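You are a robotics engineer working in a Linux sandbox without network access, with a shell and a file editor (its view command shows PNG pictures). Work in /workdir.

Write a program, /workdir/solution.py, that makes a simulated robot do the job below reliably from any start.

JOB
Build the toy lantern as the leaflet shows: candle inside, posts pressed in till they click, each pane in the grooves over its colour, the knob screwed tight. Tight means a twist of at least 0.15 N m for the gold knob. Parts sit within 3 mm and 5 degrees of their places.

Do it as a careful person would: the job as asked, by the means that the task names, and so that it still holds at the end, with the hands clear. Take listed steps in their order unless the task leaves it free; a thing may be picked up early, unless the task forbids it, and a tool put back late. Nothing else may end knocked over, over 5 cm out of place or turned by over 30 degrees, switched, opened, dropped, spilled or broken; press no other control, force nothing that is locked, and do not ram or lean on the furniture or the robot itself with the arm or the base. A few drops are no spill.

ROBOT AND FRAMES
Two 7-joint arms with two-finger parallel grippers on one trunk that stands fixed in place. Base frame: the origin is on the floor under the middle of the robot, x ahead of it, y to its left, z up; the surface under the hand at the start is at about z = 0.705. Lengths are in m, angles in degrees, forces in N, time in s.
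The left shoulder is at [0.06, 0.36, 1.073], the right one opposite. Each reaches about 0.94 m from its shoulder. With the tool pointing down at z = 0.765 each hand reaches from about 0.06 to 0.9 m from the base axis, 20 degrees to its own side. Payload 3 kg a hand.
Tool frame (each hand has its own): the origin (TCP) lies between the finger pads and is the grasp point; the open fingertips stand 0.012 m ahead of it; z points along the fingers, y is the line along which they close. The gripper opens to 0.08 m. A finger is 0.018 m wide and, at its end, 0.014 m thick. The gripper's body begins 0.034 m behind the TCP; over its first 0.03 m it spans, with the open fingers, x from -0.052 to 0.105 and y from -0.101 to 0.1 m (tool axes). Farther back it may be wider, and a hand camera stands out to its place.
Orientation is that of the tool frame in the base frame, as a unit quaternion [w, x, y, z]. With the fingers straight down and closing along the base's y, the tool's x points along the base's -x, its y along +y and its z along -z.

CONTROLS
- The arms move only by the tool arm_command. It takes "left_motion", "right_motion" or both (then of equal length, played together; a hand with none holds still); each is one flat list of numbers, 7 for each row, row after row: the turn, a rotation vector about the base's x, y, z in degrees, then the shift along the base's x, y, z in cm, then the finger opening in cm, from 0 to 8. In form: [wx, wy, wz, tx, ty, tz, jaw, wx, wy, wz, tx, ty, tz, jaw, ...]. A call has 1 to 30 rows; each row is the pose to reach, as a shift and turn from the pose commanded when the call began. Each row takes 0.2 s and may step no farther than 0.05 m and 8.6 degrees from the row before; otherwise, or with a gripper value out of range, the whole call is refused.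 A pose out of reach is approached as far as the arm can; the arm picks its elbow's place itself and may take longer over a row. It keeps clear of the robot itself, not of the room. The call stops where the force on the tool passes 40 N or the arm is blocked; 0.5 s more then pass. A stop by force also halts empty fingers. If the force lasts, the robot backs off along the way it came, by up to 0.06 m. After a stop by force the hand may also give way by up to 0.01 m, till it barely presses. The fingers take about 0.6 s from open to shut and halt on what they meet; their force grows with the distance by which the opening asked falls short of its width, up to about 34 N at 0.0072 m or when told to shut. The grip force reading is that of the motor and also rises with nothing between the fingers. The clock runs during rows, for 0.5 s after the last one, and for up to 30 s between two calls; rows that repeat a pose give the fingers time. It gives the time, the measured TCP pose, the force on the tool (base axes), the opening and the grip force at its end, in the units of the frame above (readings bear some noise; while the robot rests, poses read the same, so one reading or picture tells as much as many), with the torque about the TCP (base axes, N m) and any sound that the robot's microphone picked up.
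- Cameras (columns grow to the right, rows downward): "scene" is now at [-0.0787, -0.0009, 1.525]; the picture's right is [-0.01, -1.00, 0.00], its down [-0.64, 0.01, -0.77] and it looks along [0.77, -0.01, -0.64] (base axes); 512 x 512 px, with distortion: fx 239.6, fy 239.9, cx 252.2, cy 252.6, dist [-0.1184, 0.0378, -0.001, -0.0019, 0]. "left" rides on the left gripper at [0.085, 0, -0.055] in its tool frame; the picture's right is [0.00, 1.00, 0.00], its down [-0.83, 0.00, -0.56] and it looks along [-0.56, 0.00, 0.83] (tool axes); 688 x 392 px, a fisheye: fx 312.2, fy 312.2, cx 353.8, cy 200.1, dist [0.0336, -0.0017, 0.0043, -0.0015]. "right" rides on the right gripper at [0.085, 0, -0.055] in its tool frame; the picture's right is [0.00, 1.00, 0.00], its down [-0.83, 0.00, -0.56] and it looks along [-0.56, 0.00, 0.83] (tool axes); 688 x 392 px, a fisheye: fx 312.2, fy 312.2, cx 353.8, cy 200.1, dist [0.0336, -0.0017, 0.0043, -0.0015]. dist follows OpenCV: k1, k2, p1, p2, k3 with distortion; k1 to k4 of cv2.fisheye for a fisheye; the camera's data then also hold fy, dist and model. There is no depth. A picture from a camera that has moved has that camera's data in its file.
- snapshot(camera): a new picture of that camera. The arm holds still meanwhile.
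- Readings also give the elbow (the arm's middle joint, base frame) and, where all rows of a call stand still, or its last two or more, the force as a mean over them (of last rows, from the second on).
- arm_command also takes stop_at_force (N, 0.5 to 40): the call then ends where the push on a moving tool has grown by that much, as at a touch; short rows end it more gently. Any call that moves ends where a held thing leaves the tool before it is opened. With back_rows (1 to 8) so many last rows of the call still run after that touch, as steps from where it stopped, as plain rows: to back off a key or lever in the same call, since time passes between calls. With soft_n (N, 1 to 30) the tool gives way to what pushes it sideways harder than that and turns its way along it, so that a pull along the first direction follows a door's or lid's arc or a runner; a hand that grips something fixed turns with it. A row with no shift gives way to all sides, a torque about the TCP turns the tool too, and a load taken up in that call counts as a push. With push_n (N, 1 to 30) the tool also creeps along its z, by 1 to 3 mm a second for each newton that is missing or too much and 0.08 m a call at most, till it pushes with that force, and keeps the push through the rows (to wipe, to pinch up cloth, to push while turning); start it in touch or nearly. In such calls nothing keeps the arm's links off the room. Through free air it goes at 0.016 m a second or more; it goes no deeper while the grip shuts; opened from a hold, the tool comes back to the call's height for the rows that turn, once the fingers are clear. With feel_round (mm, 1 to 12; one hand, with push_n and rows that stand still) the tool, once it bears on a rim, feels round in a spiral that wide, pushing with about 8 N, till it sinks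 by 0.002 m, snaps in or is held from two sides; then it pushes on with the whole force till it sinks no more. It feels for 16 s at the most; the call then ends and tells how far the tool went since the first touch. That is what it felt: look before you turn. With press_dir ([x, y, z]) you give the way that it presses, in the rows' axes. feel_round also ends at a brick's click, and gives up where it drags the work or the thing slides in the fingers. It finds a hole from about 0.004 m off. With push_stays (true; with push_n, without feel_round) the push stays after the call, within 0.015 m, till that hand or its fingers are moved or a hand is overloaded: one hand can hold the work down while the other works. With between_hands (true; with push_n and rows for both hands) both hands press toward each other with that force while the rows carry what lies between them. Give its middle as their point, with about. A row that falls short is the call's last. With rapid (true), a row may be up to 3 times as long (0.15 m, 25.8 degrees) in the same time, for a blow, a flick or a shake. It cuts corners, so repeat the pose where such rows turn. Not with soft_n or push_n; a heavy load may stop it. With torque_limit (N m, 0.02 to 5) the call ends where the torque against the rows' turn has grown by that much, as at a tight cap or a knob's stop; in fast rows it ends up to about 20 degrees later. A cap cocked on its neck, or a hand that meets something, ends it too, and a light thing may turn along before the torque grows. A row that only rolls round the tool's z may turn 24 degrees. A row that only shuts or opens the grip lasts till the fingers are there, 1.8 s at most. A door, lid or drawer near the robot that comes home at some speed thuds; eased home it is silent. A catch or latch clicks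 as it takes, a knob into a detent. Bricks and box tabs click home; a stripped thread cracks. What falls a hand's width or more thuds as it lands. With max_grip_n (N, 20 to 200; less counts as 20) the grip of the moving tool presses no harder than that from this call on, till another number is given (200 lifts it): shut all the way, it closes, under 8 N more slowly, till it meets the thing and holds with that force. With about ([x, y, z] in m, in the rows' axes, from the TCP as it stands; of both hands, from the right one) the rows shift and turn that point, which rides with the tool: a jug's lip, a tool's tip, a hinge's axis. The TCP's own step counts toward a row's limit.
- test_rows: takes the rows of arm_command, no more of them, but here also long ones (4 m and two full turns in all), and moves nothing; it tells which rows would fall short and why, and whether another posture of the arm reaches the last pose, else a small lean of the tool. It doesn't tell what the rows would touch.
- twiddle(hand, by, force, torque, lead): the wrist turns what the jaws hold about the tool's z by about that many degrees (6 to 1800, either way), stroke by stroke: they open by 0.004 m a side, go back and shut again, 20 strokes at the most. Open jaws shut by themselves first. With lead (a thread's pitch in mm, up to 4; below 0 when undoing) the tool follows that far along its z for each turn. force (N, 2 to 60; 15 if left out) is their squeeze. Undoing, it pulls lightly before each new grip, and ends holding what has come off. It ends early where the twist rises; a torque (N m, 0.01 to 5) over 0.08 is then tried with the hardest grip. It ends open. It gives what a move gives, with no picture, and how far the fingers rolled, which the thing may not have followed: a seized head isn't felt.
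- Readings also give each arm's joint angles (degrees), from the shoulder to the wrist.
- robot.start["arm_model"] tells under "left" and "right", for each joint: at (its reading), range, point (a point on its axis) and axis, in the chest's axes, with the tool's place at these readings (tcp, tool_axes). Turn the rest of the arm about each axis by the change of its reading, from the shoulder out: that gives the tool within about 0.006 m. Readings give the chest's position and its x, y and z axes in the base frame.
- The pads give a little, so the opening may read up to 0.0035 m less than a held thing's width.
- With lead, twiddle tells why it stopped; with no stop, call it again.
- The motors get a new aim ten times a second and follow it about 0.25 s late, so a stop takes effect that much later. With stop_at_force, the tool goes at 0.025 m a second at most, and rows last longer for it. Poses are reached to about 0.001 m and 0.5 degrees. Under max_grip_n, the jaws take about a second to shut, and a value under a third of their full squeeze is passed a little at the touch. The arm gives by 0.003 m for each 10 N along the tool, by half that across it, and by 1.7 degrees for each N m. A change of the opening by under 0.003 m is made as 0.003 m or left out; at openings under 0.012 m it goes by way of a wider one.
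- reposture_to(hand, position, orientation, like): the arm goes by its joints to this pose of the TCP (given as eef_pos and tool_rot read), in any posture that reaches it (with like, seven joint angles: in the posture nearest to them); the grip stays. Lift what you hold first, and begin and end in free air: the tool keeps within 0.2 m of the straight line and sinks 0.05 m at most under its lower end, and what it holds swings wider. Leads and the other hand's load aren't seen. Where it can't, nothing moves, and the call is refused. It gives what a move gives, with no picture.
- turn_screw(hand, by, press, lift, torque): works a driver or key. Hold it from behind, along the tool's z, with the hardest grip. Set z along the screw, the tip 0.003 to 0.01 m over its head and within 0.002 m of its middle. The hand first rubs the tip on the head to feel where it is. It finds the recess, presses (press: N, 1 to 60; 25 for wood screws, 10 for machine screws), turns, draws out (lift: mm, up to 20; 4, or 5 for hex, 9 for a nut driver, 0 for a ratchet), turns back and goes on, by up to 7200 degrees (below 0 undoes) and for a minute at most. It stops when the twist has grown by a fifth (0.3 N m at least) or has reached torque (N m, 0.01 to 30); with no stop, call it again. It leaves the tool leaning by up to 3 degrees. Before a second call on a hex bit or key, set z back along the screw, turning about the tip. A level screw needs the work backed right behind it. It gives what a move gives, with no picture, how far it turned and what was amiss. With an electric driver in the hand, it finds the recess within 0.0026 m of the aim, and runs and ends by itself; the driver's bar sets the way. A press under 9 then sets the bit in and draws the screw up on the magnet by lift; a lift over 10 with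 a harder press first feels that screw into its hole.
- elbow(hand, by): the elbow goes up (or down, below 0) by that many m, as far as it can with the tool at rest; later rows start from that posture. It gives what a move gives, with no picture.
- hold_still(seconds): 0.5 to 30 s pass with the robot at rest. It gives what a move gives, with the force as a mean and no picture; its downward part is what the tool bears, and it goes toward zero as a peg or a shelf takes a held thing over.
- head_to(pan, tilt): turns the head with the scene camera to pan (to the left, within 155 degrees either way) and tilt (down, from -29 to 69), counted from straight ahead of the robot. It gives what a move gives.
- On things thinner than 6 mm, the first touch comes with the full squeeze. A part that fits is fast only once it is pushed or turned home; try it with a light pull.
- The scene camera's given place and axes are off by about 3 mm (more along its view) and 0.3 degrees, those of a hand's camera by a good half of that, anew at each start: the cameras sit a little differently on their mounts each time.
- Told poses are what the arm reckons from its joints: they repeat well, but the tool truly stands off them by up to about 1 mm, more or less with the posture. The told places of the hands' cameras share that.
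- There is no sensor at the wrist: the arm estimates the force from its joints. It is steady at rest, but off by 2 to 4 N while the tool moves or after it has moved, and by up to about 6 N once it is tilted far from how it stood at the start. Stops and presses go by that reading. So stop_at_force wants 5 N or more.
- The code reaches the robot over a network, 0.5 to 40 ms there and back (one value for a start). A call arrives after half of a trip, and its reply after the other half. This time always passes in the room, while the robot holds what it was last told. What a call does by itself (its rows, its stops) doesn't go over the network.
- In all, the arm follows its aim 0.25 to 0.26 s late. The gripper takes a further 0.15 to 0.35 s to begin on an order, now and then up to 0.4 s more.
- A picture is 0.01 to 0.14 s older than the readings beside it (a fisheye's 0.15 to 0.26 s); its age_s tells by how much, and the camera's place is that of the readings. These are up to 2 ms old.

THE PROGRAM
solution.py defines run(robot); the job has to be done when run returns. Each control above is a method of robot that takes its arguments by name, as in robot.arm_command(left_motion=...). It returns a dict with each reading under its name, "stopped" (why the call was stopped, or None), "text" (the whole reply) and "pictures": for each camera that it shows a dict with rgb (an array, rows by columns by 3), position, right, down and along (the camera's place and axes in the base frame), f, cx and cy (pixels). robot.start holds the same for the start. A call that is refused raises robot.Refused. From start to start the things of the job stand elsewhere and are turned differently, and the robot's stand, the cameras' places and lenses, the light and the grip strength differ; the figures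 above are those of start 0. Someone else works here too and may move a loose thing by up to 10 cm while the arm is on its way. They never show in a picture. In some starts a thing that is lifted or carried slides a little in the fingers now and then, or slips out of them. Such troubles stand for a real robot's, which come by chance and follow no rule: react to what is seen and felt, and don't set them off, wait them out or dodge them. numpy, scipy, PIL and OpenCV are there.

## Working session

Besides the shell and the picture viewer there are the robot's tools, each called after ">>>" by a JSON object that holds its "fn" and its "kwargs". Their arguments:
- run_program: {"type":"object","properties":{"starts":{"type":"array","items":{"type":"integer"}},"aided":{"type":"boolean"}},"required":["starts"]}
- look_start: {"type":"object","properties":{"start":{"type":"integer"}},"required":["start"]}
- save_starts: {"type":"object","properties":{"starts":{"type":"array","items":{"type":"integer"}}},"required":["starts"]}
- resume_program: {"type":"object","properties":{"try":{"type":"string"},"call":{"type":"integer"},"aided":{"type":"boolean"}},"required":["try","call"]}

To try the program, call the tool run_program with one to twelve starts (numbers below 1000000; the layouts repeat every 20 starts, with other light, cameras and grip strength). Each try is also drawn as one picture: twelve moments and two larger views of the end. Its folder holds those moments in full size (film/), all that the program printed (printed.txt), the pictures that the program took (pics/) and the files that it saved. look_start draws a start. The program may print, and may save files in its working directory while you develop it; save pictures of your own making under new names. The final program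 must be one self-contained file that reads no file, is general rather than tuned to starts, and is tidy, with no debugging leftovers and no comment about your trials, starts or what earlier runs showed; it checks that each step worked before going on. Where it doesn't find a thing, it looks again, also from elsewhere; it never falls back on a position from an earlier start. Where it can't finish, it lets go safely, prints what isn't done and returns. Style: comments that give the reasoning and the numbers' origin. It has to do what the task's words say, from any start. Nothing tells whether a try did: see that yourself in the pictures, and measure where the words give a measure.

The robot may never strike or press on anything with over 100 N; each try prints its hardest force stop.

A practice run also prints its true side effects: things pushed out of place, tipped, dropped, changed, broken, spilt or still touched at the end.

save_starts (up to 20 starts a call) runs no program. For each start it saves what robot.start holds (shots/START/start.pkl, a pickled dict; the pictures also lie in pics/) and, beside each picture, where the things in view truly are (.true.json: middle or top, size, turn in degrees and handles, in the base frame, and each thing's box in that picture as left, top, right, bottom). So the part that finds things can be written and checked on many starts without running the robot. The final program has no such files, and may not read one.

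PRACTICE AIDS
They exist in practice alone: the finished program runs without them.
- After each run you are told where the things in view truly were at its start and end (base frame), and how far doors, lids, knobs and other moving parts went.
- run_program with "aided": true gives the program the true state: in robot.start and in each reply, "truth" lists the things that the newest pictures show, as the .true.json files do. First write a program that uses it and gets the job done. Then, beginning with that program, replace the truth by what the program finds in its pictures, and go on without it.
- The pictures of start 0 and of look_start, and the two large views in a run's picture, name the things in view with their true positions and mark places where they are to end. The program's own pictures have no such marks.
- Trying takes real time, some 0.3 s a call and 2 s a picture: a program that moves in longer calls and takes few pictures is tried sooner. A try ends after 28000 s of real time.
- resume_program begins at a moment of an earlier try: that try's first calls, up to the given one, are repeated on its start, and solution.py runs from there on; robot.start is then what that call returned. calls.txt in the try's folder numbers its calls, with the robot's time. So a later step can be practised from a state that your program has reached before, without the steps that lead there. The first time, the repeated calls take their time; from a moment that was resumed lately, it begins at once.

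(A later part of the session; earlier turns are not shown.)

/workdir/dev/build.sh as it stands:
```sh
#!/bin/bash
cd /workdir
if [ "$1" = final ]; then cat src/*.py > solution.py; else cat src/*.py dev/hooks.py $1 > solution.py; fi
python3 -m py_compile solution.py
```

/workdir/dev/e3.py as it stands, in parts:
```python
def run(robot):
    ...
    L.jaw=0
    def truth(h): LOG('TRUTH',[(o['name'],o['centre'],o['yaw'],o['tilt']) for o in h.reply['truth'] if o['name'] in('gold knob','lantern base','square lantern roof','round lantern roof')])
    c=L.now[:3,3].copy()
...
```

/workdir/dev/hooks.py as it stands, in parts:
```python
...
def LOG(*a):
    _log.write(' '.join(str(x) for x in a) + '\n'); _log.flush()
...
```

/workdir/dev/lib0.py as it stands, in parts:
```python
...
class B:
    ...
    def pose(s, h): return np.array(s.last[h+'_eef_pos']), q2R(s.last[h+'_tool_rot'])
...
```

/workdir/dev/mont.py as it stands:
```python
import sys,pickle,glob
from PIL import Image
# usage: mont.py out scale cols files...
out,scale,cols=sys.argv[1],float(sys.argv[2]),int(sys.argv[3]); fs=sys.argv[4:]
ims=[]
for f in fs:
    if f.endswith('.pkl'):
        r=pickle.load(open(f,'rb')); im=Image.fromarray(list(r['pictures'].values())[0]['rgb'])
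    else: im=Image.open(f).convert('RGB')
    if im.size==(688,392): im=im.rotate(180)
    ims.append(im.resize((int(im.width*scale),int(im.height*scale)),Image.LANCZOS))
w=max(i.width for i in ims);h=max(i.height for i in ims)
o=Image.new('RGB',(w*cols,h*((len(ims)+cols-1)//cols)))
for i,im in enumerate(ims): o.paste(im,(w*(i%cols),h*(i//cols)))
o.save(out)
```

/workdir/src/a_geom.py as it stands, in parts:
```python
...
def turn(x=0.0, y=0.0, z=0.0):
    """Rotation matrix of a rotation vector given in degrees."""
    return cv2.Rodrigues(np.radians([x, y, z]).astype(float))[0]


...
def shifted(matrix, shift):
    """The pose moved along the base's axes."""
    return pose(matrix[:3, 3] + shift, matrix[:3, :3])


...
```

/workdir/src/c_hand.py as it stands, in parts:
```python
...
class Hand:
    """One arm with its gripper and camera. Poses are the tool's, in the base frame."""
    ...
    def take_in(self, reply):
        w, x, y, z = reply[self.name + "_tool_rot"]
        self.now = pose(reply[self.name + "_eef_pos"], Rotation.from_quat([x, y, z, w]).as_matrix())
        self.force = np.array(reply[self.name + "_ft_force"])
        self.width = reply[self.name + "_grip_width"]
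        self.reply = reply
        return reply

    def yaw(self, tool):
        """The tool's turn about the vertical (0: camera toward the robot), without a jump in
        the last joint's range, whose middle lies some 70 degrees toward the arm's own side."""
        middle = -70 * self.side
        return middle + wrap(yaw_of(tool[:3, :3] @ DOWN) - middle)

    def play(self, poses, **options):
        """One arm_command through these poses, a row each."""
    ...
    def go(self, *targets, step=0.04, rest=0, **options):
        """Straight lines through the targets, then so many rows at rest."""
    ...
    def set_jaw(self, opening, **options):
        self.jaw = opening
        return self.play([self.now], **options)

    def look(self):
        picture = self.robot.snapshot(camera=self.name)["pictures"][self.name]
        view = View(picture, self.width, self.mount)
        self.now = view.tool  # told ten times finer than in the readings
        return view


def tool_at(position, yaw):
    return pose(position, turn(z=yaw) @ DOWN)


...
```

```bash
cd /workdir && sed -e "s/'lantern base'/base/; s/'square lantern roof'/sq/; s/'round lantern roof'/rr/" runs/011_start2/log.txt | grep -v '^left\|^right\|^chest\|^head' | cut -c1-260
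```

```text
  c-1 t405 l [572.7, -74.1, 934.5, 0.2, -0.3, -21.0] F [0.1, 0.7, -1.4] Tz -0.04 w 27.0 g 31.7 row 2 (left hand): TOUCH 
  c0 t405 r [499.6, -419.4, 1019.9, 0.1, 0.1, -0.1] F [-0.2, -2.5, 1.0] Tz -0.06 w 40.0 g 0.1 row 2 (left hand): TOUCH 
  c1 t406 l [571.1, -74.9, 933.6, -0.3, -0.5, -110.8] F [2.3, 1.0, 5.2] Tz 0.01 w 27.0 g 31.5  
TRUTH [(base, [0.573, -0.073, 0.72], 94.0, 0), (sq, [0.572, -0.074, 0.878], -86.0, 0), (rr, [0.571, -0.074, 0.901], 40.0, 0), ('gold knob', [0.572, -0.074, 0.934], 125.0, 0)]
  c2 t408 l [571.1, -74.6, 933.4, -0.2, 0.2, 159.3] F [-1.5, 1.6, 2.7] Tz 0.11 w 27.0 g 32.2  
TRUTH [(base, [0.573, -0.073, 0.72], 94.0, 0), (sq, [0.572, -0.075, 0.878], -86.0, 0), (rr, [0.572, -0.075, 0.901], 40.0, 0), ('gold knob', [0.572, -0.075, 0.933], 35.0, 0)]
  c3 t409 l [571.3, -74.1, 930.7, -0.8, 0.3, 159.2] F [0.3, -0.8, 0.1] Tz 0.11 w 40.0 g 0.1  
  c4 t411 l [570.3, -74.5, 931.3, -0.0, -0.7, -69.4] F [0.6, 0.1, -0.7] Tz 0.0 w 40.0 g 0.1  
  c5 t412 l [571.2, -74.3, 931.5, 0.1, 0.6, 59.8] F [-0.4, 0.5, 0.2] Tz 0.0 w 40.0 g 0.1  
  c6 t413 l [572.3, -74.3, 931.2, 0.3, -0.1, 59.5] F [0.1, 0.0, 0.0] Tz 0.04 w 40.0 g 0.0  
  c7 t414 l [572.2, -74.3, 931.1, 0.3, -0.1, 59.5] F [-0.6, 0.2, -0.2] Tz 0.04 w 27.9 g 32.3  
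  c8 t416 l [572.2, -74.1, 930.8, -0.2, -0.3, -30.5] F [-1.8, 1.9, 5.6] Tz 0.06 w 27.9 g 32.2  
TRUTH [(base, [0.573, -0.073, 0.72], 94.0, 0), (sq, [0.572, -0.074, 0.878], -86.0, 0), (rr, [0.572, -0.075, 0.901], 40.0, 0), ('gold knob', [0.572, -0.074, 0.933], -55.0, 0)]
  c9 t418 l [572.3, -74.1, 930.6, -0.5, 0.1, -120.3] F [-1.1, 1.4, 3.3] Tz 0.06 w 27.9 g 31.8  
TRUTH [(base, [0.573, -0.073, 0.72], 94.0, 0), (sq, [0.572, -0.074, 0.878], -86.0, 0), (rr, [0.572, -0.075, 0.901], 40.0, 0), ('gold knob', [0.572, -0.074, 0.933], -145.0, 0)]
  c10 t419 l [572.4, -74.5, 930.3, 0.1, 0.3, 149.4] F [-0.6, 1.1, 4.0] Tz -0.07 w 27.9 g 32.5  
TRUTH [(base, [0.573, -0.073, 0.72], 94.0, 0), (sq, [0.572, -0.074, 0.878], -86.0, 0), (rr, [0.572, -0.075, 0.901], 40.0, 0), ('gold knob', [0.572, -0.074, 0.932], 125.0, 0)]
  c11 t421 l [572.3, -74.5, 930.3, 0.1, 0.3, 149.3] F [-0.2, -0.4, 0.4] Tz -0.08 w 40.0 g 0.1  
  c12 t423 l [572.6, -73.8, 927.9, -0.2, -0.0, -69.2] F [0.0, -0.1, -1.1] Tz -0.03 w 40.0 g 0.1  
  c13 t424 l [572.5, -74.0, 927.8, 0.1, 0.1, 60.1] F [0.0, 1.5, 0.5] Tz -0.01 w 40.0 g 0.1  
  c14 t425 l [572.4, -73.9, 927.6, 0.1, 0.1, 59.7] F [-0.7, 0.7, 0.1] Tz 0.01 w 40.0 g 0.0  
  c15 t426 l [572.5, -73.9, 927.6, 0.1, 0.2, 59.6] F [-0.4, 0.6, 0.3] Tz 0.01 w 27.9 g 31.7  
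  c16 t428 l [572.4, -74.3, 926.9, 0.1, -0.1, -30.7] F [-0.2, 1.4, 3.3] Tz -0.04 w 27.9 g 32.1  
TRUTH [(base, [0.573, -0.073, 0.72], 94.0, 0), (sq, [0.572, -0.074, 0.878], -86.0, 0), (rr, [0.572, -0.074, 0.901], 40.0, 0), ('gold knob', [0.572, -0.074, 0.932], 34.0, 0)]
  c17 t430 l [572.2, -74.4, 926.6, -0.2, -0.1, -120.5] F [-2.0, 2.4, 6.4] Tz -0.02 w 27.9 g 32.0  
TRUTH [(base, [0.573, -0.073, 0.72], 94.0, 0), (sq, [0.572, -0.074, 0.878], -86.0, 0), (rr, [0.572, -0.075, 0.901], 40.0, 0), ('gold knob', [0.572, -0.074, 0.932], -56.0, 0)]
  c18 t432 l [572.3, -74.4, 926.5, -0.2, 0.2, 149.3] F [-1.9, 2.2, 5.0] Tz 0.11 w 27.9 g 32.2  
TRUTH [(base, [0.573, -0.073, 0.72], 94.0, 0), (sq, [0.572, -0.074, 0.878], -86.0, 0), (rr, [0.572, -0.075, 0.901], 40.0, 0), ('gold knob', [0.572, -0.074, 0.931], -146.0, 0)]
  c19 t433 l [572.3, -74.2, 926.5, -0.2, 0.1, 149.3] F [-0.3, -0.2, -0.4] Tz 0.09 w 40.0 g 0.0  
  c20 t435 l [573.0, -74.0, 923.7, 0.1, 0.1, -69.3] F [0.0, 0.9, -0.1] Tz -0.05 w 40.0 g 0.1  
  c21 t437 l [572.5, -74.4, 924.0, -0.1, 0.1, 59.8] F [0.2, 0.6, 0.1] Tz 0.03 w 40.0 g 0.1  
  c22 t438 l [572.5, -73.5, 924.0, 0.0, 0.0, 59.7] F [-0.6, 0.7, -0.2] Tz 0.02 w 40.0 g 0.1  
  c23 t439 l [572.8, -74.2, 924.0, 0.2, -0.1, 59.7] F [0.0, 0.8, -0.9] Tz 0.01 w 27.9 g 32.2  
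  c24 t440 l [572.9, -74.3, 923.7, -0.2, -0.3, -30.2] F [-1.1, 0.5, 4.9] Tz -0.1 w 27.9 g 31.8  
TRUTH [(base, [0.573, -0.073, 0.72], 94.0, 0), (sq, [0.573, -0.074, 0.878], -86.0, 0), (rr, [0.572, -0.075, 0.901], 40.0, 0), ('gold knob', [0.573, -0.074, 0.931], 124.0, 0)]
  c25 t443 l [572.7, -74.2, 923.5, -0.5, 0.1, -120.2] F [-1.4, 2.0, 5.0] Tz -0.01 w 27.9 g 31.7  
TRUTH [(base, [0.573, -0.073, 0.72], 94.0, 0), (sq, [0.573, -0.074, 0.878], -86.0, 0), (rr, [0.572, -0.075, 0.901], 40.0, 0), ('gold knob', [0.573, -0.074, 0.931], 34.0, 0)]
  c26 t445 l [572.7, -74.3, 923.2, 0.1, 0.3, 149.8] F [-1.8, 0.9, 5.5] Tz 0.05 w 27.9 g 32.1  
TRUTH [(base, [0.573, -0.073, 0.72], 94.0, 0), (sq, [0.573, -0.074, 0.878], -86.0, 0), (rr, [0.572, -0.075, 0.901], 40.0, 0), ('gold knob', [0.573, -0.074, 0.93], -56.0, 0)]
  c27 t446 l [572.7, -74.1, 923.2, 0.1, 0.3, 149.7] F [-0.5, 0.1, -0.2] Tz 0.0 w 40.0 g 0.0  
  c28 t448 l [572.4, -74.5, 920.7, -0.1, -0.1, -69.2] F [0.5, 0.5, 0.2] Tz -0.09 w 40.0 g 0.1  
  c29 t450 l [572.9, -74.3, 921.0, 0.1, -0.1, 59.7] F [-0.2, 0.3, -0.6] Tz 0.02 w 40.0 g 0.1  
  c30 t451 l [572.0, -74.0, 920.7, 0.3, 0.0, 59.3] F [0.1, 0.5, -0.9] Tz 0.05 w 40.0 g 0.1  
  c31 t452 l [572.2, -73.8, 920.6, 0.2, -0.0, 59.8] F [0.3, 0.4, -0.4] Tz 0.02 w 27.9 g 32.3  
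  c32 t454 l [572.3, -73.6, 920.2, -0.1, -0.2, -30.5] F [-1.7, 1.6, 5.4] Tz -0.01 w 27.9 g 31.8  
TRUTH [(base, [0.573, -0.073, 0.72], 94.0, 0), (sq, [0.572, -0.074, 0.878], -86.0, 0), (rr, [0.572, -0.074, 0.901], 40.0, 0), ('gold knob', [0.572, -0.074, 0.93], -146.0, 0)]
  c33 t455 l [572.7, -73.8, 920.0, -0.3, 0.1, -120.7] F [-2.5, 1.1, 4.6] Tz 0.09 w 27.9 g 32.1  
TRUTH [(base, [0.573, -0.073, 0.72], 94.0, 0), (sq, [0.572, -0.074, 0.878], -86.0, 0), (rr, [0.572, -0.075, 0.901], 40.0, 0), ('gold knob', [0.572, -0.074, 0.93], 124.0, 0)]
  c34 t457 l [572.7, -74.2, 919.7, -0.1, 0.1, 149.4] F [-1.4, 1.0, 6.6] Tz -0.07 w 27.9 g 32.0  
TRUTH [(base, [0.573, -0.073, 0.72], 94.0, 0), (sq, [0.573, -0.074, 0.878], -86.0, 0), (rr, [0.572, -0.075, 0.901], 40.0, 0), ('gold knob', [0.573, -0.074, 0.93], 33.0, 0)]
  c35 t458 l [572.7, -74.1, 919.7, -0.1, 0.1, 149.3] F [-0.1, -0.4, 1.5] Tz -0.05 w 40.0 g 0.0  
  c36 t460 l [572.7, -73.5, 917.0, -0.4, 0.0, -69.2] F [-0.4, 1.2, -0.8] Tz -0.03 w 40.0 g 0.0  
  c37 t462 l [572.2, -73.4, 917.0, 0.1, 0.1, 60.0] F [0.6, 0.3, -0.3] Tz 0.0 w 40.0 g 0.0  
  c38 t463 l [572.6, -74.6, 917.4, 0.1, -0.1, 59.4] F [-0.4, -1.0, 0.3] Tz 0.03 w 40.0 g 0.0  
  c39 t464 l [573.3, -74.8, 917.3, 0.2, -0.0, 59.4] F [-1.5, 1.2, 0.5] Tz 0.02 w 27.9 g 32.1  
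  c40 t466 l [573.0, -74.3, 916.8, -0.4, -0.2, -30.6] F [-0.7, 2.4, 5.4] Tz -0.11 w 27.9 g 31.9  
TRUTH [(base, [0.573, -0.074, 0.72], 94.0, 0), (sq, [0.573, -0.074, 0.878], -86.0, 0), (rr, [0.573, -0.075, 0.901], 40.0, 0), ('gold knob', [0.573, -0.074, 0.929], -56.0, 0)]
  c41 t467 l [573.5, -74.3, 916.5, -0.2, 0.3, -120.8] F [-0.7, 2.2, 4.9] Tz -0.04 w 27.9 g 31.9  
TRUTH [(base, [0.573, -0.074, 0.72], 94.0, 0), (sq, [0.573, -0.075, 0.878], -86.0, 0), (rr, [0.573, -0.075, 0.901], 40.0, 0), ('gold knob', [0.573, -0.075, 0.929], -147.0, 0)]
  c42 t469 l [573.3, -74.6, 916.1, 0.2, 0.2, 149.1] F [0.7, 0.7, 2.7] Tz 0.06 w 27.9 g 31.9  
TRUTH [(base, [0.573, -0.074, 0.72], 94.0, 0), (sq, [0.573, -0.074, 0.878], -86.0, 0), (rr, [0.573, -0.075, 0.901], 40.0, 0), ('gold knob', [0.573, -0.074, 0.929], 123.0, 0)]
  c43 t470 l [573.2, -74.7, 916.1, 0.1, 0.1, 149.0] F [-1.1, -0.1, -1.3] Tz 0.04 w 40.0 g 0.0  
  c44 t472 l [573.4, -74.4, 913.6, -0.1, 0.1, -69.1] F [0.5, -0.1, 0.3] Tz 0.1 w 40.0 g 0.1  
  c45 t474 l [572.3, -74.0, 913.5, -0.1, -0.1, 60.1] F [0.2, 1.3, -0.5] Tz -0.08 w 40.0 g 0.0  
  c46 t475 l [573.2, -74.4, 913.7, -0.1, -0.1, 59.7] F [-0.9, -0.3, -1.4] Tz -0.08 w 40.0 g 0.0  
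  c47 t476 l [573.1, -74.6, 913.7, 0.4, -0.2, 59.7] F [-0.8, 0.4, -0.6] Tz -0.07 w 27.9 g 32.1  
  c48 t478 l [573.5, -74.2, 913.4, -0.2, -0.3, -30.6] F [-3.6, 2.2, 7.2] Tz 0.03 w 27.9 g 31.6  
TRUTH [(base, [0.573, -0.074, 0.72], 94.0, 0), (sq, [0.574, -0.074, 0.878], -86.0, 0), (rr, [0.574, -0.075, 0.901], 40.0, 0), ('gold knob', [0.574, -0.074, 0.928], 33.0, 0)]
  c49 t480 l [574.1, -74.2, 913.1, -0.4, 0.2, -120.9] F [-2.3, 2.0, 6.2] Tz -0.03 w 27.9 g 31.5  
TRUTH [(base, [0.573, -0.074, 0.72], 94.0, 0), (sq, [0.574, -0.074, 0.878], -86.0, 0), (rr, [0.574, -0.075, 0.901], 38.0, 0), ('gold knob', [0.574, -0.074, 0.928], -57.0, 0)]
  c50 t482 l [573.8, -74.5, 912.8, 0.1, 0.3, 149.4] F [-1.8, 2.0, 4.0] Tz 0.07 w 27.9 g 32.0  
TRUTH [(base, [0.573, -0.074, 0.72], 94.0, 0), (sq, [0.574, -0.074, 0.878], -86.0, 0), (rr, [0.573, -0.074, 0.901], -31.0, 0), ('gold knob', [0.574, -0.074, 0.928], -147.0, 0)]
  c51 t483 l [573.8, -74.5, 912.9, 0.1, 0.3, 149.4] F [-0.5, 0.6, 0.3] Tz 0.04 w 40.0 g 0.1  
  c52 t485 l [573.5, -74.1, 910.8, -0.4, -0.2, -69.6] F [-1.1, -0.3, 0.1] Tz -0.15 w 40.0 g 0.1  
  c53 t487 l [573.0, -75.0, 910.8, 0.1, 0.1, 59.9] F [-0.8, 0.3, 0.3] Tz -0.11 w 40.0 g 0.1  
  c54 t488 l [573.1, -73.9, 910.6, 0.0, 0.0, 59.7] F [0.1, -0.7, 0.6] Tz -0.11 w 40.0 g 0.1  
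  c55 t489 l [573.2, -74.2, 913.0, -0.1, -0.1, 59.7] F [-1.9, 1.2, 3.9] Tz -0.1 w 27.9 g 31.8  
t: 488.9
  c56 t490 l [573.3, -74.1, 913.0, -0.0, -0.2, 55.8] F [-4.2, 0.9, 14.0] Tz -0.1 w 27.9 g 32.1  
TRUTH [(base, [0.573, -0.074, 0.72], 94.0, 0), (sq, [0.573, -0.074, 0.878], -86.0, 0), (rr, [0.573, -0.074, 0.901], 27.0, 0), ('gold knob', [0.573, -0.074, 0.928], -151.0, 0)]
  c57 t492 l [573.4, -74.2, 913.0, -0.2, -0.2, 52.0] F [-4.0, 1.7, 14.8] Tz -0.06 w 27.9 g 32.2  
TRUTH [(base, [0.573, -0.074, 0.72], 94.0, 0), (sq, [0.573, -0.074, 0.878], -86.0, 0), (rr, [0.573, -0.074, 0.901], 25.0, 0), ('gold knob', [0.573, -0.074, 0.928], -155.0, 0)]
  c58 t493 l [573.4, -74.2, 913.0, -0.2, -0.2, 47.6] F [-3.8, 2.9, 15.5] Tz -0.05 w 27.9 g 32.7  
TRUTH [(base, [0.573, -0.074, 0.72], 94.0, 0), (sq, [0.574, -0.074, 0.878], -86.0, 0), (rr, [0.574, -0.074, 0.901], 23.0, 0), ('gold knob', [0.574, -0.074, 0.928], -159.0, 0)]
  c59 t494 l [573.5, -74.3, 912.9, -0.1, -0.3, 43.7] F [-4.6, 3.9, 16.3] Tz -0.01 w 27.9 g 32.2  
TRUTH [(base, [0.573, -0.074, 0.72], 94.0, 0), (sq, [0.574, -0.074, 0.878], -86.0, 0), (rr, [0.574, -0.074, 0.901], 21.0, 0), ('gold knob', [0.574, -0.074, 0.928], -163.0, 0)]
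  c60 t496 l [573.6, -73.8, 912.8, -0.1, -0.3, 43.6] F [0.3, -0.2, -0.4] Tz -0.03 w 49.9 g 0.1  
  c61 t497 l [572.9, -73.4, 954.9, -0.1, -0.3, 43.6] F [-0.7, -0.5, -0.6] Tz -0.1 w 49.9 g 0.0  
TRUTH [(base, [0.573, -0.074, 0.72], 94.0, 0), (sq, [0.574, -0.074, 0.878], -86.0, 0), (rr, [0.574, -0.074, 0.901], 21.0, 0), ('gold knob', [0.574, -0.074, 0.928], -163.0, 0)]
```

```bash
cd /workdir && cat > dev/e3.py <<'EOF'
def run(robot):
    L,R=Hand(robot,'left'),Hand(robot,'right')
    L.jaw=0
    def truth(h): LOG('TRUTH',[(o['name'][:6],o['centre'],o['yaw'],o['tilt']) for o in h.reply['truth'] if o['name'] in('gold knob','lantern base','round lantern roof')])
    c=L.now[:3,3].copy()
    def roll(to,**kw):
        y=L.yaw(L.now); n=int(np.ceil(abs(to-y)/23))
        L.play([pose(L.now[:3,3],turn(z=(to-y)*k/n)@L.now[:3,:3]) for k in range(1,n+1)],**kw)
    done=False
    for stroke in range(12):
        while L.yaw(L.now)>-220:
            roll(max(L.yaw(L.now)-150,-230),push_n=6,torque_limit=0.25)
            truth(L)
            if L.reply['stopped']: done=True;break
        if done: break
        z=L.now[2,3]
        L.set_jaw(0.04)
        roll(-80); roll(70)
        L.go(tool_at([*c[:2],z],70))
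        L.set_jaw(0)
    LOG(L.reply['text'])
    for k in range(3):
        L.take_in(robot.hold_still(seconds=0.5))
    for k in range(8):
        L.play([pose(L.now[:3,3],turn(z=-2*j)@L.now[:3,:3]) for j in (1,2,2,2)],push_n=15); truth(L)
    L.set_jaw(0.05); L.go(shifted(L.now,[0,0,0.05]),rest=3); L.look(); truth(L)
EOF
dev/build.sh dev/e3.py
```

```text
(no output)
```

>>> {"fn": "resume_program", "kwargs": {"try": "009_start2", "call": 228, "aided": true}}

```text
start 2: the program ran to its end; ended at 513 s after 65 calls; force stops 0; side effects: none; picture: runs/012_start2/film.png
truly, at the start (base frame, m): lantern base middle [0.573, -0.07, 0.72], turned 92.0 degrees; toy candle middle [0.449, -0.179, 0.729], turned 127.0 degrees; red picture pane middle [0.634, -0.308, 0.759], turned -91.0 degrees; yellow picture pane middle [0.574, -0.307, 0.759], turned -91.0 degrees; yellow picture pane middle [0.454, -0.304, 0.759], turned -91.0 degrees; red picture pane middle [0.514, -0.305, 0.759], turned -91.0 degrees; square lantern roof middle [0.484, -0.447, 0.758], turned -91.0 degrees; green lantern bead middle [0.379, 0.085, 0.713], turned -78.0 degrees; round lantern roof middle [0.623, -0.475, 0.724], turned 40.0 degrees; lantern post middle [0.61, 0.261, 0.774], turned -86.0 degrees; lantern post middle [0.613, 0.202, 0.774], turned -86.0 degrees; lantern post middle [0.617, 0.142, 0.774], turned -86.0 degrees; lantern post middle [0.621, 0.082, 0.774], turned -86.0 degrees; gold knob middle [0.539, 0.251, 0.721], turned -130.0 degrees; tray of lantern posts middle [0.555, 0.168, 0.715], turned -86.0 degrees; lantern leaflet middle [0.883, 0.089, 0.838], turned -80.0 degrees
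truly, at the end (base frame, m): lantern base middle [0.574, -0.073, 0.72], turned 87.0 degrees; red picture pane middle [0.532, -0.071, 0.778], turned -93.0 degrees; yellow picture pane middle [0.572, -0.115, 0.778], turned 177.0 degrees; square lantern roof middle [0.566, -0.068, 0.886], turned -90.0 degrees; green lantern bead middle [0.565, -0.068, 0.887], turned -80.0 degrees; round lantern roof middle [0.565, -0.068, 0.909], turned 35.0 degrees; lantern post middle [0.53, -0.113, 0.777], turned -93.0 degrees; lantern post middle [0.534, -0.029, 0.777], turned -93.0 degrees; lantern post middle [0.614, -0.117, 0.777], turned -93.0 degrees; gold knob middle [0.566, -0.068, 0.934], turned -163.0 degrees; tray of lantern panes middle [0.544, -0.386, 0.716], turned -92.0 degrees; tray of lantern posts middle [0.555, 0.168, 0.715], turned -86.0 degrees; blue stacking ring middle [0.735, -0.27, 0.714], turned -90.0 degrees; green stacking ring middle [0.815, -0.215, 0.714], turned -90.0 degrees; left birch drawer middle [0.531, -0.056, 0.591], slid to 0.0 (shut 0.0, open 0.304); lantern leaflet middle [0.883, 0.089, 0.838], turned -80.0 degrees
truly, parts that move: left birch drawer slides from 0 (shut) to 304 (open) mm: 0 at the start, 0 to 0 on the way, 0 at the end
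```

```bash
cd /workdir && cat runs/012_start2/log.txt | grep -v '^left\|^right\|^chest\|^head' | cut -c1-200 | tail -60
```

```text
  c24 t447 l [573.8, -74.9, 928.9, -0.2, 0.2, 130.1] F [0.2, 0.7, -0.2] Tz -0.12 w 40.1 g 0.0  
  c25 t449 l [572.4, -74.2, 925.3, 0.0, 0.0, -79.5] F [-0.8, 0.0, -1.3] Tz 0.02 w 40.1 g 0.0  
  c26 t451 l [572.6, -74.0, 925.8, 0.1, 0.1, 70.3] F [0.7, -0.6, 0.0] Tz 0.0 w 40.1 g 0.0  
  c27 t451 l [572.5, -74.1, 929.0, 0.1, 0.1, 69.3] F [-0.6, 0.9, -1.8] Tz -0.14 w 40.1 g 0.1  
  c28 t452 l [572.5, -74.1, 928.9, 0.1, 0.1, 69.3] F [-0.3, 0.8, -1.4] Tz -0.15 w 26.8 g 31.5  
  c29 t456 l [572.7, -74.1, 928.6, -0.4, -0.1, -80.3] F [-2.0, 1.6, 7.6] Tz -0.12 w 26.8 g 31.7  
TRUTH [('lanter', [0.573, -0.075, 0.72], 92.0, 0), ('round ', [0.573, -0.075, 0.901], 38.0, 0), ('gold k', [0.573, -0.074, 0.93], 38.0, 0)]
  c30 t459 l [572.9, -74.6, 928.1, -0.1, 0.0, 129.4] F [-0.4, 1.9, 5.2] Tz -0.13 w 26.8 g 31.8  
TRUTH [('lanter', [0.573, -0.075, 0.72], 92.0, 0), ('round ', [0.573, -0.075, 0.901], 37.0, 0), ('gold k', [0.573, -0.074, 0.929], -112.0, 0)]
  c31 t461 l [572.8, -74.6, 928.1, -0.1, 0.0, 129.4] F [1.0, 1.1, -0.3] Tz -0.12 w 40.0 g 0.1  
  c32 t463 l [572.8, -74.6, 925.0, 0.0, -0.2, -79.4] F [0.0, 1.1, 0.3] Tz -0.06 w 40.0 g 0.1  
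  c33 t465 l [573.2, -73.7, 924.8, 0.1, -0.1, 70.3] F [0.3, 0.8, -0.3] Tz -0.02 w 40.0 g 0.0  
  c34 t466 l [571.8, -74.9, 928.1, 0.1, -0.1, 69.6] F [-0.2, -0.5, -1.1] Tz -0.06 w 40.0 g 0.1  
  c35 t467 l [571.9, -74.9, 928.0, 0.1, -0.1, 69.6] F [0.4, -0.4, -1.1] Tz -0.08 w 27.4 g 32.3  
  c36 t470 l [573.2, -74.2, 927.2, -0.1, -0.1, -80.5] F [1.2, 2.0, 4.4] Tz 0.02 w 27.4 g 32.1  
TRUTH [('lanter', [0.574, -0.075, 0.72], 92.0, 0), ('round ', [0.572, -0.075, 0.901], 37.0, 0), ('gold k', [0.573, -0.075, 0.929], 98.0, 0)]
  c37 t472 l [572.7, -75.6, 926.9, -0.3, -0.0, 129.7] F [2.5, -1.5, 3.0] Tz 0.02 w 27.4 g 32.0  
TRUTH [('lanter', [0.573, -0.075, 0.72], 91.0, 0), ('round ', [0.571, -0.075, 0.901], 37.0, 0), ('gold k', [0.572, -0.075, 0.928], -52.0, 0)]
  c38 t474 l [572.8, -75.7, 926.8, -0.0, -0.1, 129.6] F [0.2, 0.4, -0.1] Tz -0.01 w 40.3 g 0.1  
  c39 t476 l [571.9, -74.3, 923.4, -0.2, -0.0, -79.4] F [0.1, 1.4, -0.9] Tz -0.09 w 40.3 g 0.0  
  c40 t478 l [572.2, -74.5, 923.6, -0.1, -0.1, 70.2] F [-0.1, 0.1, -0.4] Tz 0.01 w 40.3 g 0.1  
  c41 t478 l [572.1, -74.5, 926.8, -0.1, -0.1, 69.6] F [-0.3, -0.1, -0.8] Tz -0.03 w 40.3 g 0.1  
  c42 t480 l [572.2, -74.3, 926.6, -0.0, 0.4, 69.6] F [-0.8, 0.9, 0.3] Tz 0.03 w 27.4 g 32.3  
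  c43 t482 l [572.6, -75.5, 926.1, 0.0, -0.2, -80.3] F [-1.9, -1.3, 4.7] Tz 0.07 w 27.2 g 31.7  
TRUTH [('lanter', [0.573, -0.075, 0.72], 91.0, 0), ('round ', [0.572, -0.075, 0.901], 37.0, 0), ('gold k', [0.572, -0.075, 0.928], 158.0, 0)]
  c44 t484 l [571.9, -74.9, 925.8, -0.3, -0.0, 129.8] F [-0.3, -1.7, 4.6] Tz -0.02 w 27.2 g 32.0  
TRUTH [('lanter', [0.573, -0.075, 0.72], 91.0, 0), ('round ', [0.572, -0.075, 0.901], 37.0, 0), ('gold k', [0.572, -0.075, 0.927], 8.0, 0)]
  c45 t486 l [571.8, -75.0, 925.8, -0.3, -0.0, 129.9] F [-0.2, -1.4, -0.1] Tz -0.04 w 40.1 g 0.2  
  c46 t488 l [573.0, -73.7, 923.2, -0.3, -0.2, -79.5] F [0.0, 1.1, 0.0] Tz -0.1 w 40.1 g 0.1  
  c47 t490 l [572.6, -73.8, 923.0, 0.1, 0.2, 69.9] F [-0.3, 0.3, -0.4] Tz -0.12 w 40.1 g 0.1  
  c48 t490 l [572.4, -74.5, 925.5, 0.0, 0.2, 69.3] F [-0.4, -0.7, -1.5] Tz -0.17 w 40.1 g 0.1  
  c49 t491 l [572.6, -74.3, 925.8, 0.0, 0.2, 69.8] F [0.6, -0.3, -0.8] Tz -0.16 w 26.8 g 31.8  
  c50 t495 l [572.6, -75.6, 925.5, -0.4, -0.1, -80.2] F [-2.5, 0.6, 6.5] Tz -0.12 w 26.8 g 32.3  
TRUTH [('lanter', [0.573, -0.075, 0.72], 91.0, 0), ('round ', [0.572, -0.075, 0.901], 37.0, 0), ('gold k', [0.573, -0.075, 0.927], -141.0, 0)]
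  c51 t496 l [572.4, -75.3, 925.2, -0.3, 0.0, -98.3] F [-1.3, 0.8, 1.5] Tz -0.1 w 27.2 g 32.0 row 2 (left hand): the torque grew by the amount asked 
TRUTH [('lanter', [0.572, -0.074, 0.72], 90.0, 0), ('round ', [0.572, -0.075, 0.901], 37.0, 0), ('gold k', [0.573, -0.075, 0.927], -155.0, 0)]
t: 496.2
stopped in row 2 (left hand): the torque grew by the amount asked; the commanded pose is now the measured one
  c52 t497 l [572.3, -75.5, 925.2, -0.2, 0.0, -98.4] F [-1.0, 1.0, 0.6] Tz -0.1 w 27.2 g 31.8  
  c53 t498 l [572.4, -75.5, 925.2, -0.2, 0.0, -98.4] F [-1.1, 1.1, 0.5] Tz -0.09 w 27.2 g 31.6  
  c54 t499 l [572.4, -75.5, 925.2, -0.2, 0.0, -98.4] F [-0.7, 1.0, 0.8] Tz -0.1 w 27.2 g 32.3  
  c55 t501 l [573.0, -76.0, 925.2, -0.3, -0.1, -101.8] F [-5.2, 3.2, 15.5] Tz 0.02 w 27.2 g 31.4  
TRUTH [('lanter', [0.572, -0.074, 0.72], 90.0, 0), ('round ', [0.573, -0.075, 0.901], 36.0, 0), ('gold k', [0.573, -0.075, 0.926], -157.0, 0)]
  c56 t502 l [572.8, -76.3, 925.0, -0.3, -0.2, -105.8] F [-2.1, 1.0, 15.1] Tz 0.17 w 27.2 g 32.1  
TRUTH [('lanter', [0.572, -0.074, 0.72], 90.0, 0), ('round ', [0.573, -0.075, 0.901], 36.0, 0), ('gold k', [0.573, -0.075, 0.926], -158.0, 0)]
  c57 t503 l [572.7, -76.8, 924.6, -0.4, -0.0, -109.8] F [-4.5, 2.5, 16.1] Tz 0.25 w 27.4 g 32.2  
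TRUTH [('lanter', [0.573, -0.074, 0.72], 90.0, 0), ('round ', [0.573, -0.075, 0.901], 35.0, 0), ('gold k', [0.573, -0.075, 0.926], -159.0, 0)]
  c58 t505 l [572.5, -77.4, 924.4, -0.1, -0.2, -113.8] F [-4.5, 0.2, 15.0] Tz 0.29 w 27.4 g 32.1  
TRUTH [('lanter', [0.573, -0.074, 0.72], 90.0, 0), ('round ', [0.573, -0.075, 0.901], 35.0, 0), ('gold k', [0.573, -0.075, 0.926], -161.0, 0)]
  c59 t506 l [571.9, -78.0, 924.4, -0.1, -0.2, -117.7] F [-4.2, -0.7, 15.0] Tz 0.23 w 27.4 g 32.1  
TRUTH [('lanter', [0.573, -0.074, 0.72], 90.0, 0), ('round ', [0.573, -0.075, 0.901], 35.0, 0), ('gold k', [0.573, -0.075, 0.926], -161.0, 0)]
  c60 t507 l [571.7, -78.3, 924.5, -0.2, -0.1, -121.8] F [-5.4, -0.4, 15.8] Tz 0.3 w 27.4 g 31.8  
TRUTH [('lanter', [0.573, -0.074, 0.72], 90.0, 0), ('round ', [0.573, -0.075, 0.901], 35.0, 0), ('gold k', [0.574, -0.075, 0.927], -162.0, 0)]
  c61 t508 l [572.6, -77.1, 924.5, -0.2, -0.4, -125.9] F [-3.6, 1.8, 14.9] Tz 0.24 w 27.4 g 32.5  
TRUTH [('lanter', [0.574, -0.073, 0.72], 89.0, 0), ('round ', [0.574, -0.074, 0.901], 34.0, 0), ('gold k', [0.575, -0.074, 0.926], -164.0, 0)]
  c62 t510 l [573.7, -76.1, 924.6, -0.4, -0.3, -129.7] F [-3.1, 3.7, 15.5] Tz 0.31 w 27.4 g 31.9  
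TRUTH [('lanter', [0.575, -0.073, 0.72], 88.0, 0), ('round ', [0.575, -0.073, 0.901], 33.0, 0), ('gold k', [0.576, -0.073, 0.926], -166.0, 0)]
  c63 t511 l [574.1, -76.6, 926.7, -0.4, -0.3, -129.7] F [0.8, -0.9, 3.3] Tz -0.06 w 50.0 g 0.2  
  c64 t513 l [572.4, -75.6, 965.9, -0.2, 0.3, -130.2] F [-0.4, 0.4, -0.6] Tz -0.02 w 50.4 g 0.0  
TRUTH [('lanter', [0.574, -0.073, 0.72], 87.0, 0), ('round ', [0.565, -0.068, 0.909], 35.0, 0), ('gold k', [0.566, -0.068, 0.934], -163.0, 0)]
```

View /workdir/runs/012_start2/film.png

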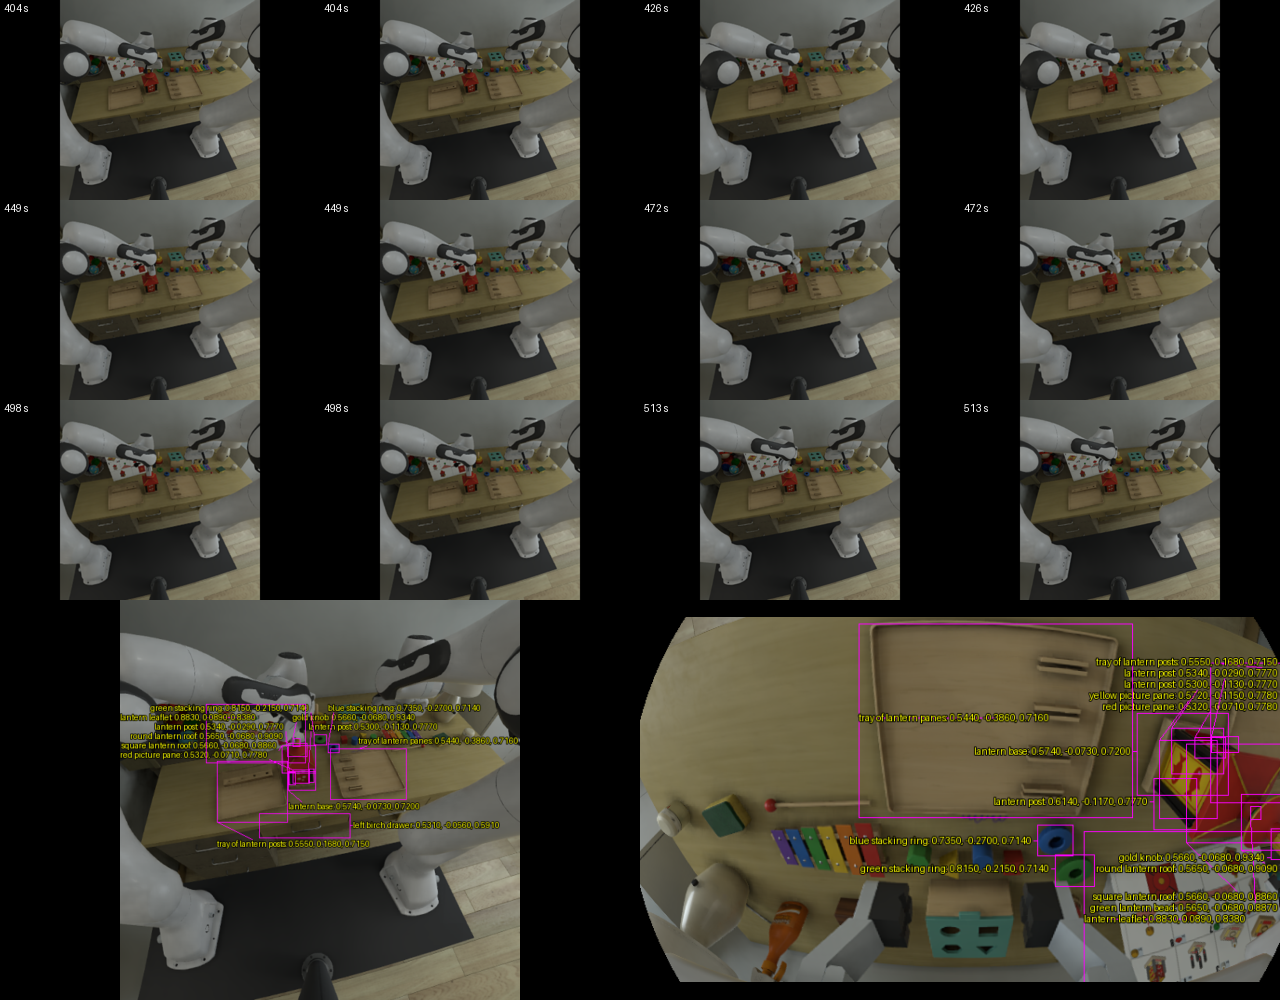

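```bash
cd /workdir && ls runs/012_start2/pics runs/012_start2/film; grep -n -i "heard\|crack\|sound" runs/012_start2/log.txt runs/012_start2/printed.txt | head
```

```text
runs/012_start2/film:
00_404s.png
01_404s.png
02_426s.png
03_426s.png
04_449s.png
05_449s.png
06_472s.png
07_472s.png
08_498s.png
09_498s.png
10_513s.png
11_513s.png

runs/012_start2/pics:
337_left.json
337_left.png
```

```bash
cd /workdir && tail -18 runs/012_start2/calls.txt; cat > dev/e4.py <<'EOF'
def run(robot):
    L,R=Hand(robot,'left'),Hand(robot,'right')
    L.jaw=0
    def truth(h): LOG('TRUTH',[(o['name'][:6],o['centre'],o['yaw'],o['tilt']) for o in h.reply['truth'] if o['name'] in('gold knob','lantern base','square lantern roof')])
    truth(L)
    L.take_in(robot.hold_still(seconds=0.5)); L.look(); truth(L)
    for j in (0.031,0.036,0.05):
        L.set_jaw(j); truth(L); L.look()
    for k in range(5):
        L.go(shifted(L.now,[0,0,0.006])); truth(L)
    L.look()
EOF
dev/build.sh dev/e4.py
```

```text
276 490.2 s arm_command
277 491.4 s arm_command
278 495.2 s arm_command
279 496.2 s arm_command
280 497.3 s hold_still
281 498.3 s hold_still
282 499.3 s hold_still
283 500.6 s arm_command
284 501.9 s arm_command
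285 503.2 s arm_command
286 504.6 s arm_command
287 505.9 s arm_command
288 507.2 s arm_command
289 508.5 s arm_command
290 509.8 s arm_command
291 511.4 s arm_command
292 512.9 s arm_command
293 512.9 s snapshot
```

>>> {"fn": "resume_program", "kwargs": {"try": "012_start2", "call": 290, "aided": true}}

```text
start 2: the program ran to its end; ended at 519 s after 14 calls; force stops 0; side effects: none; picture: runs/013_start2/film.png
truly, at the start (base frame, m): lantern base middle [0.573, -0.07, 0.72], turned 92.0 degrees; toy candle middle [0.449, -0.179, 0.729], turned 127.0 degrees; red picture pane middle [0.634, -0.308, 0.759], turned -91.0 degrees; yellow picture pane middle [0.574, -0.307, 0.759], turned -91.0 degrees; yellow picture pane middle [0.454, -0.304, 0.759], turned -91.0 degrees; red picture pane middle [0.514, -0.305, 0.759], turned -91.0 degrees; square lantern roof middle [0.484, -0.447, 0.758], turned -91.0 degrees; green lantern bead middle [0.379, 0.085, 0.713], turned -78.0 degrees; round lantern roof middle [0.623, -0.475, 0.724], turned 40.0 degrees; lantern post middle [0.61, 0.261, 0.774], turned -86.0 degrees; lantern post middle [0.613, 0.202, 0.774], turned -86.0 degrees; lantern post middle [0.617, 0.142, 0.774], turned -86.0 degrees; lantern post middle [0.621, 0.082, 0.774], turned -86.0 degrees; gold knob middle [0.539, 0.251, 0.721], turned -130.0 degrees; tray of lantern posts middle [0.555, 0.168, 0.715], turned -86.0 degrees; lantern leaflet middle [0.883, 0.089, 0.838], turned -80.0 degrees
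truly, at the end (base frame, m): lantern base middle [0.575, -0.073, 0.72], turned 87.0 degrees; red picture pane middle [0.533, -0.071, 0.778], turned -93.0 degrees; yellow picture pane middle [0.573, -0.114, 0.778], turned 177.0 degrees; square lantern roof middle [0.575, -0.072, 0.878], turned -92.0 degrees; round lantern roof middle [0.574, -0.072, 0.901], turned 33.0 degrees; lantern post middle [0.531, -0.113, 0.777], turned -92.0 degrees; lantern post middle [0.535, -0.029, 0.777], turned -93.0 degrees; lantern post middle [0.615, -0.117, 0.777], turned -92.0 degrees; gold knob middle [0.575, -0.072, 0.926], turned -165.0 degrees; tray of lantern panes middle [0.544, -0.386, 0.716], turned -92.0 degrees; tray of lantern posts middle [0.555, 0.168, 0.715], turned -86.0 degrees; blue stacking ring middle [0.735, -0.27, 0.714], turned -90.0 degrees; left birch drawer middle [0.531, -0.056, 0.591], slid to 0.0 (shut 0.0, open 0.304); green stacking ring middle [0.815, -0.215, 0.714], turned -90.0 degrees; lantern leaflet middle [0.883, 0.089, 0.838], turned -80.0 degrees; blue cylinder block middle [0.758, -0.393, 0.724], turned -73.0 degrees
truly, parts that move: left birch drawer slides from 0 (shut) to 304 (open) mm: 0 at the start, 0 to 0 on the way, 0 at the end
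```

```bash
cd /workdir && cat runs/013_start2/log.txt | cut -c1-200 | tail -60; python3 dev/mont.py /tmp/m.png 0.9 2 runs/013_start2/pics/*.png
```

```text
  c-1 t510 l [573.6, -76.0, 924.5, -0.4, -0.3, -129.7] F [-3.1, 3.7, 15.5] Tz 0.31 w 27.4 g 32.3  
  c0 t510 r [499.0, -419.0, 1020.3, 0.1, 0.1, -0.1] F [1.3, 0.0, 1.0] Tz 0.07 w 40.0 g 0.1  
TRUTH [('lanter', [0.575, -0.073, 0.72], 88.0, 0), ('square', [0.575, -0.073, 0.878], -93.0, 0), ('gold k', [0.576, -0.073, 0.926], -166.0, 0)]
  c1 t511 l [573.6, -76.0, 924.5, -0.4, -0.2, -129.8] F [-2.9, 3.6, 15.7] Tz 0.26 w 27.4 g 32.1  
TRUTH [('lanter', [0.575, -0.073, 0.72], 88.0, 0), ('square', [0.576, -0.073, 0.878], -93.0, 0), ('gold k', [0.576, -0.073, 0.926], -166.0, 0)]
  c3 t513 l [573.5, -75.9, 924.5, -0.4, -0.2, -129.8] F [-0.1, -0.5, 0.9] Tz 0.03 w 31.3 g 0.0  
TRUTH [('lanter', [0.575, -0.073, 0.72], 87.0, 0), ('square', [0.575, -0.072, 0.878], -92.0, 0), ('gold k', [0.575, -0.072, 0.926], -165.0, 0)]
  c5 t514 l [573.6, -75.9, 924.6, -0.4, -0.2, -129.8] F [-0.1, -0.5, 0.8] Tz 0.03 w 36.4 g 0.0  
TRUTH [('lanter', [0.575, -0.073, 0.72], 87.0, 0), ('square', [0.575, -0.072, 0.878], -92.0, 0), ('gold k', [0.575, -0.072, 0.926], -165.0, 0)]
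  c7 t515 l [573.5, -75.9, 924.5, -0.4, -0.2, -129.8] F [-0.1, -0.5, 0.6] Tz 0.03 w 50.4 g 0.1  
TRUTH [('lanter', [0.575, -0.073, 0.72], 87.0, 0), ('square', [0.575, -0.072, 0.878], -92.0, 0), ('gold k', [0.575, -0.072, 0.926], -165.0, 0)]
  c9 t516 l [572.5, -75.4, 921.5, -0.4, -0.2, -130.3] F [0.0, 1.1, 0.7] Tz 0.06 w 50.4 g 0.1  
TRUTH [('lanter', [0.575, -0.073, 0.72], 87.0, 0), ('square', [0.575, -0.072, 0.878], -92.0, 0), ('gold k', [0.575, -0.072, 0.926], -165.0, 0)]
  c10 t516 l [572.6, -75.7, 928.1, -0.4, -0.2, -130.3] F [-0.7, 0.4, -0.6] Tz -0.13 w 50.4 g 0.0  
TRUTH [('lanter', [0.575, -0.073, 0.72], 87.0, 0), ('square', [0.575, -0.072, 0.878], -92.0, 0), ('gold k', [0.575, -0.072, 0.926], -165.0, 0)]
  c11 t517 l [572.7, -75.6, 933.7, -0.4, -0.2, -130.3] F [-0.3, 0.8, -0.8] Tz -0.09 w 50.4 g 0.1  
TRUTH [('lanter', [0.575, -0.073, 0.72], 87.0, 0), ('square', [0.575, -0.072, 0.878], -92.0, 0), ('gold k', [0.575, -0.072, 0.926], -165.0, 0)]
  c12 t518 l [572.4, -75.5, 939.4, -0.4, -0.2, -130.3] F [0.1, -0.7, -0.8] Tz -0.08 w 50.4 g 0.1  
TRUTH [('lanter', [0.575, -0.073, 0.72], 87.0, 0), ('square', [0.575, -0.072, 0.878], -92.0, 0), ('gold k', [0.575, -0.072, 0.926], -165.0, 0)]
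  c13 t518 l [572.3, -75.7, 945.5, -0.4, -0.2, -130.3] F [0.5, 0.1, -1.9] Tz -0.07 w 50.4 g 0.1  
TRUTH [('lanter', [0.575, -0.073, 0.72], 87.0, 0), ('square', [0.575, -0.072, 0.878], -92.0, 0), ('gold k', [0.575, -0.072, 0.926], -165.0, 0)]
```

View /tmp/m.png

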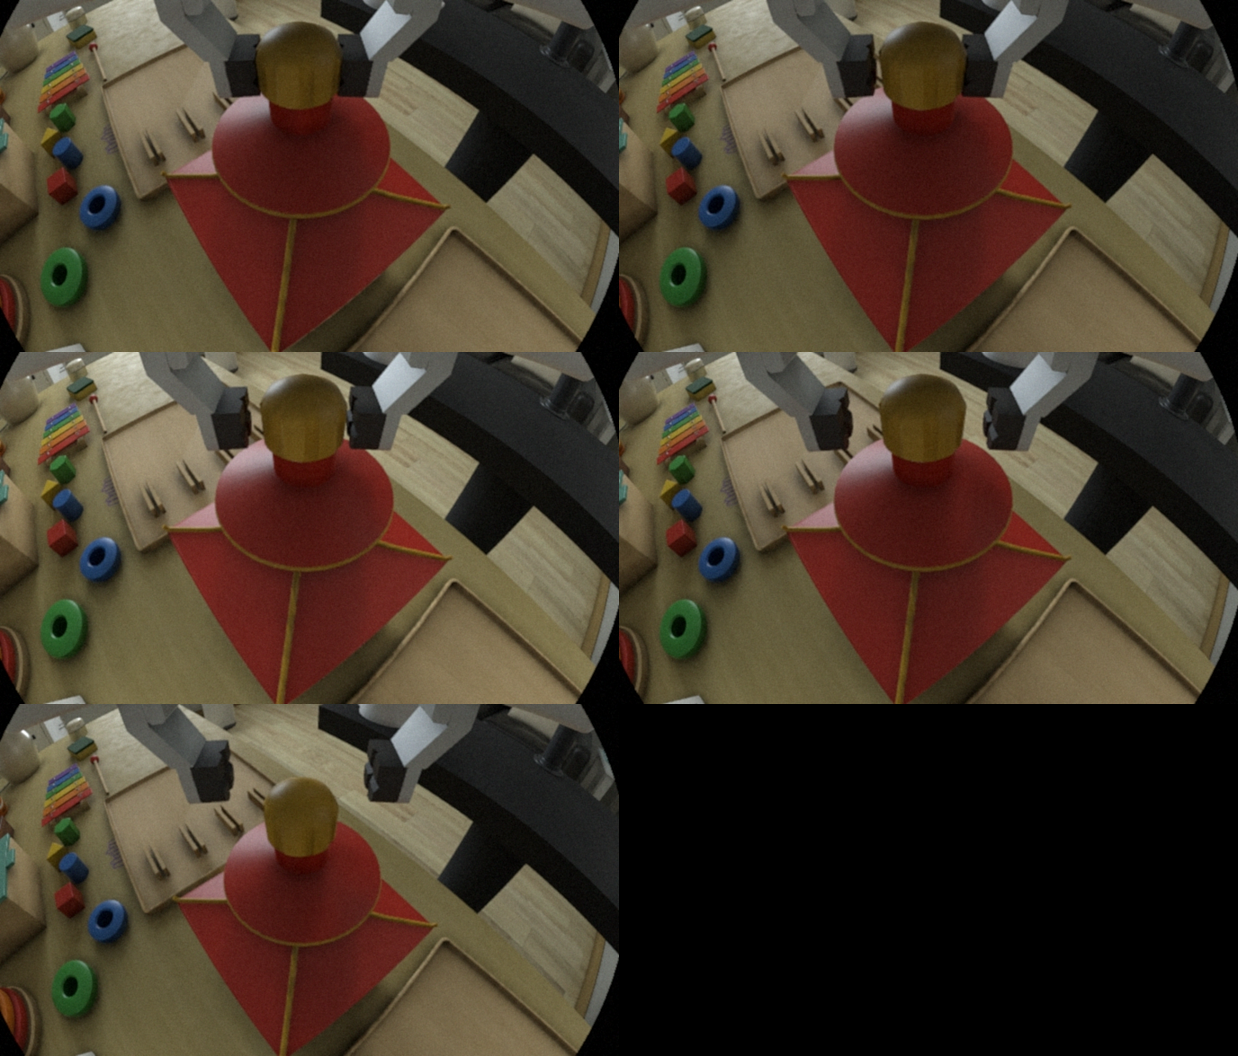

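```bash
cd /workdir && cat > dev/e4.py <<'EOF'
def run(robot):
    L,R=Hand(robot,'left'),Hand(robot,'right')
    L.jaw=0
    def truth(h): LOG('TRUTH',[(o['name'][:6],o['centre'],o['yaw'],o['tilt']) for o in h.reply['truth'] if o['name'] in('gold knob','lantern base','square lantern roof')])
    truth(L)
    L.set_jaw(0.05); truth(L); LOG(L.reply['text']); L.look()
    L.go(shifted(L.now,[0,0,0.05]),rest=3); L.look(); truth(L)
EOF
dev/build.sh dev/e4.py
```

```text
(no output)
```

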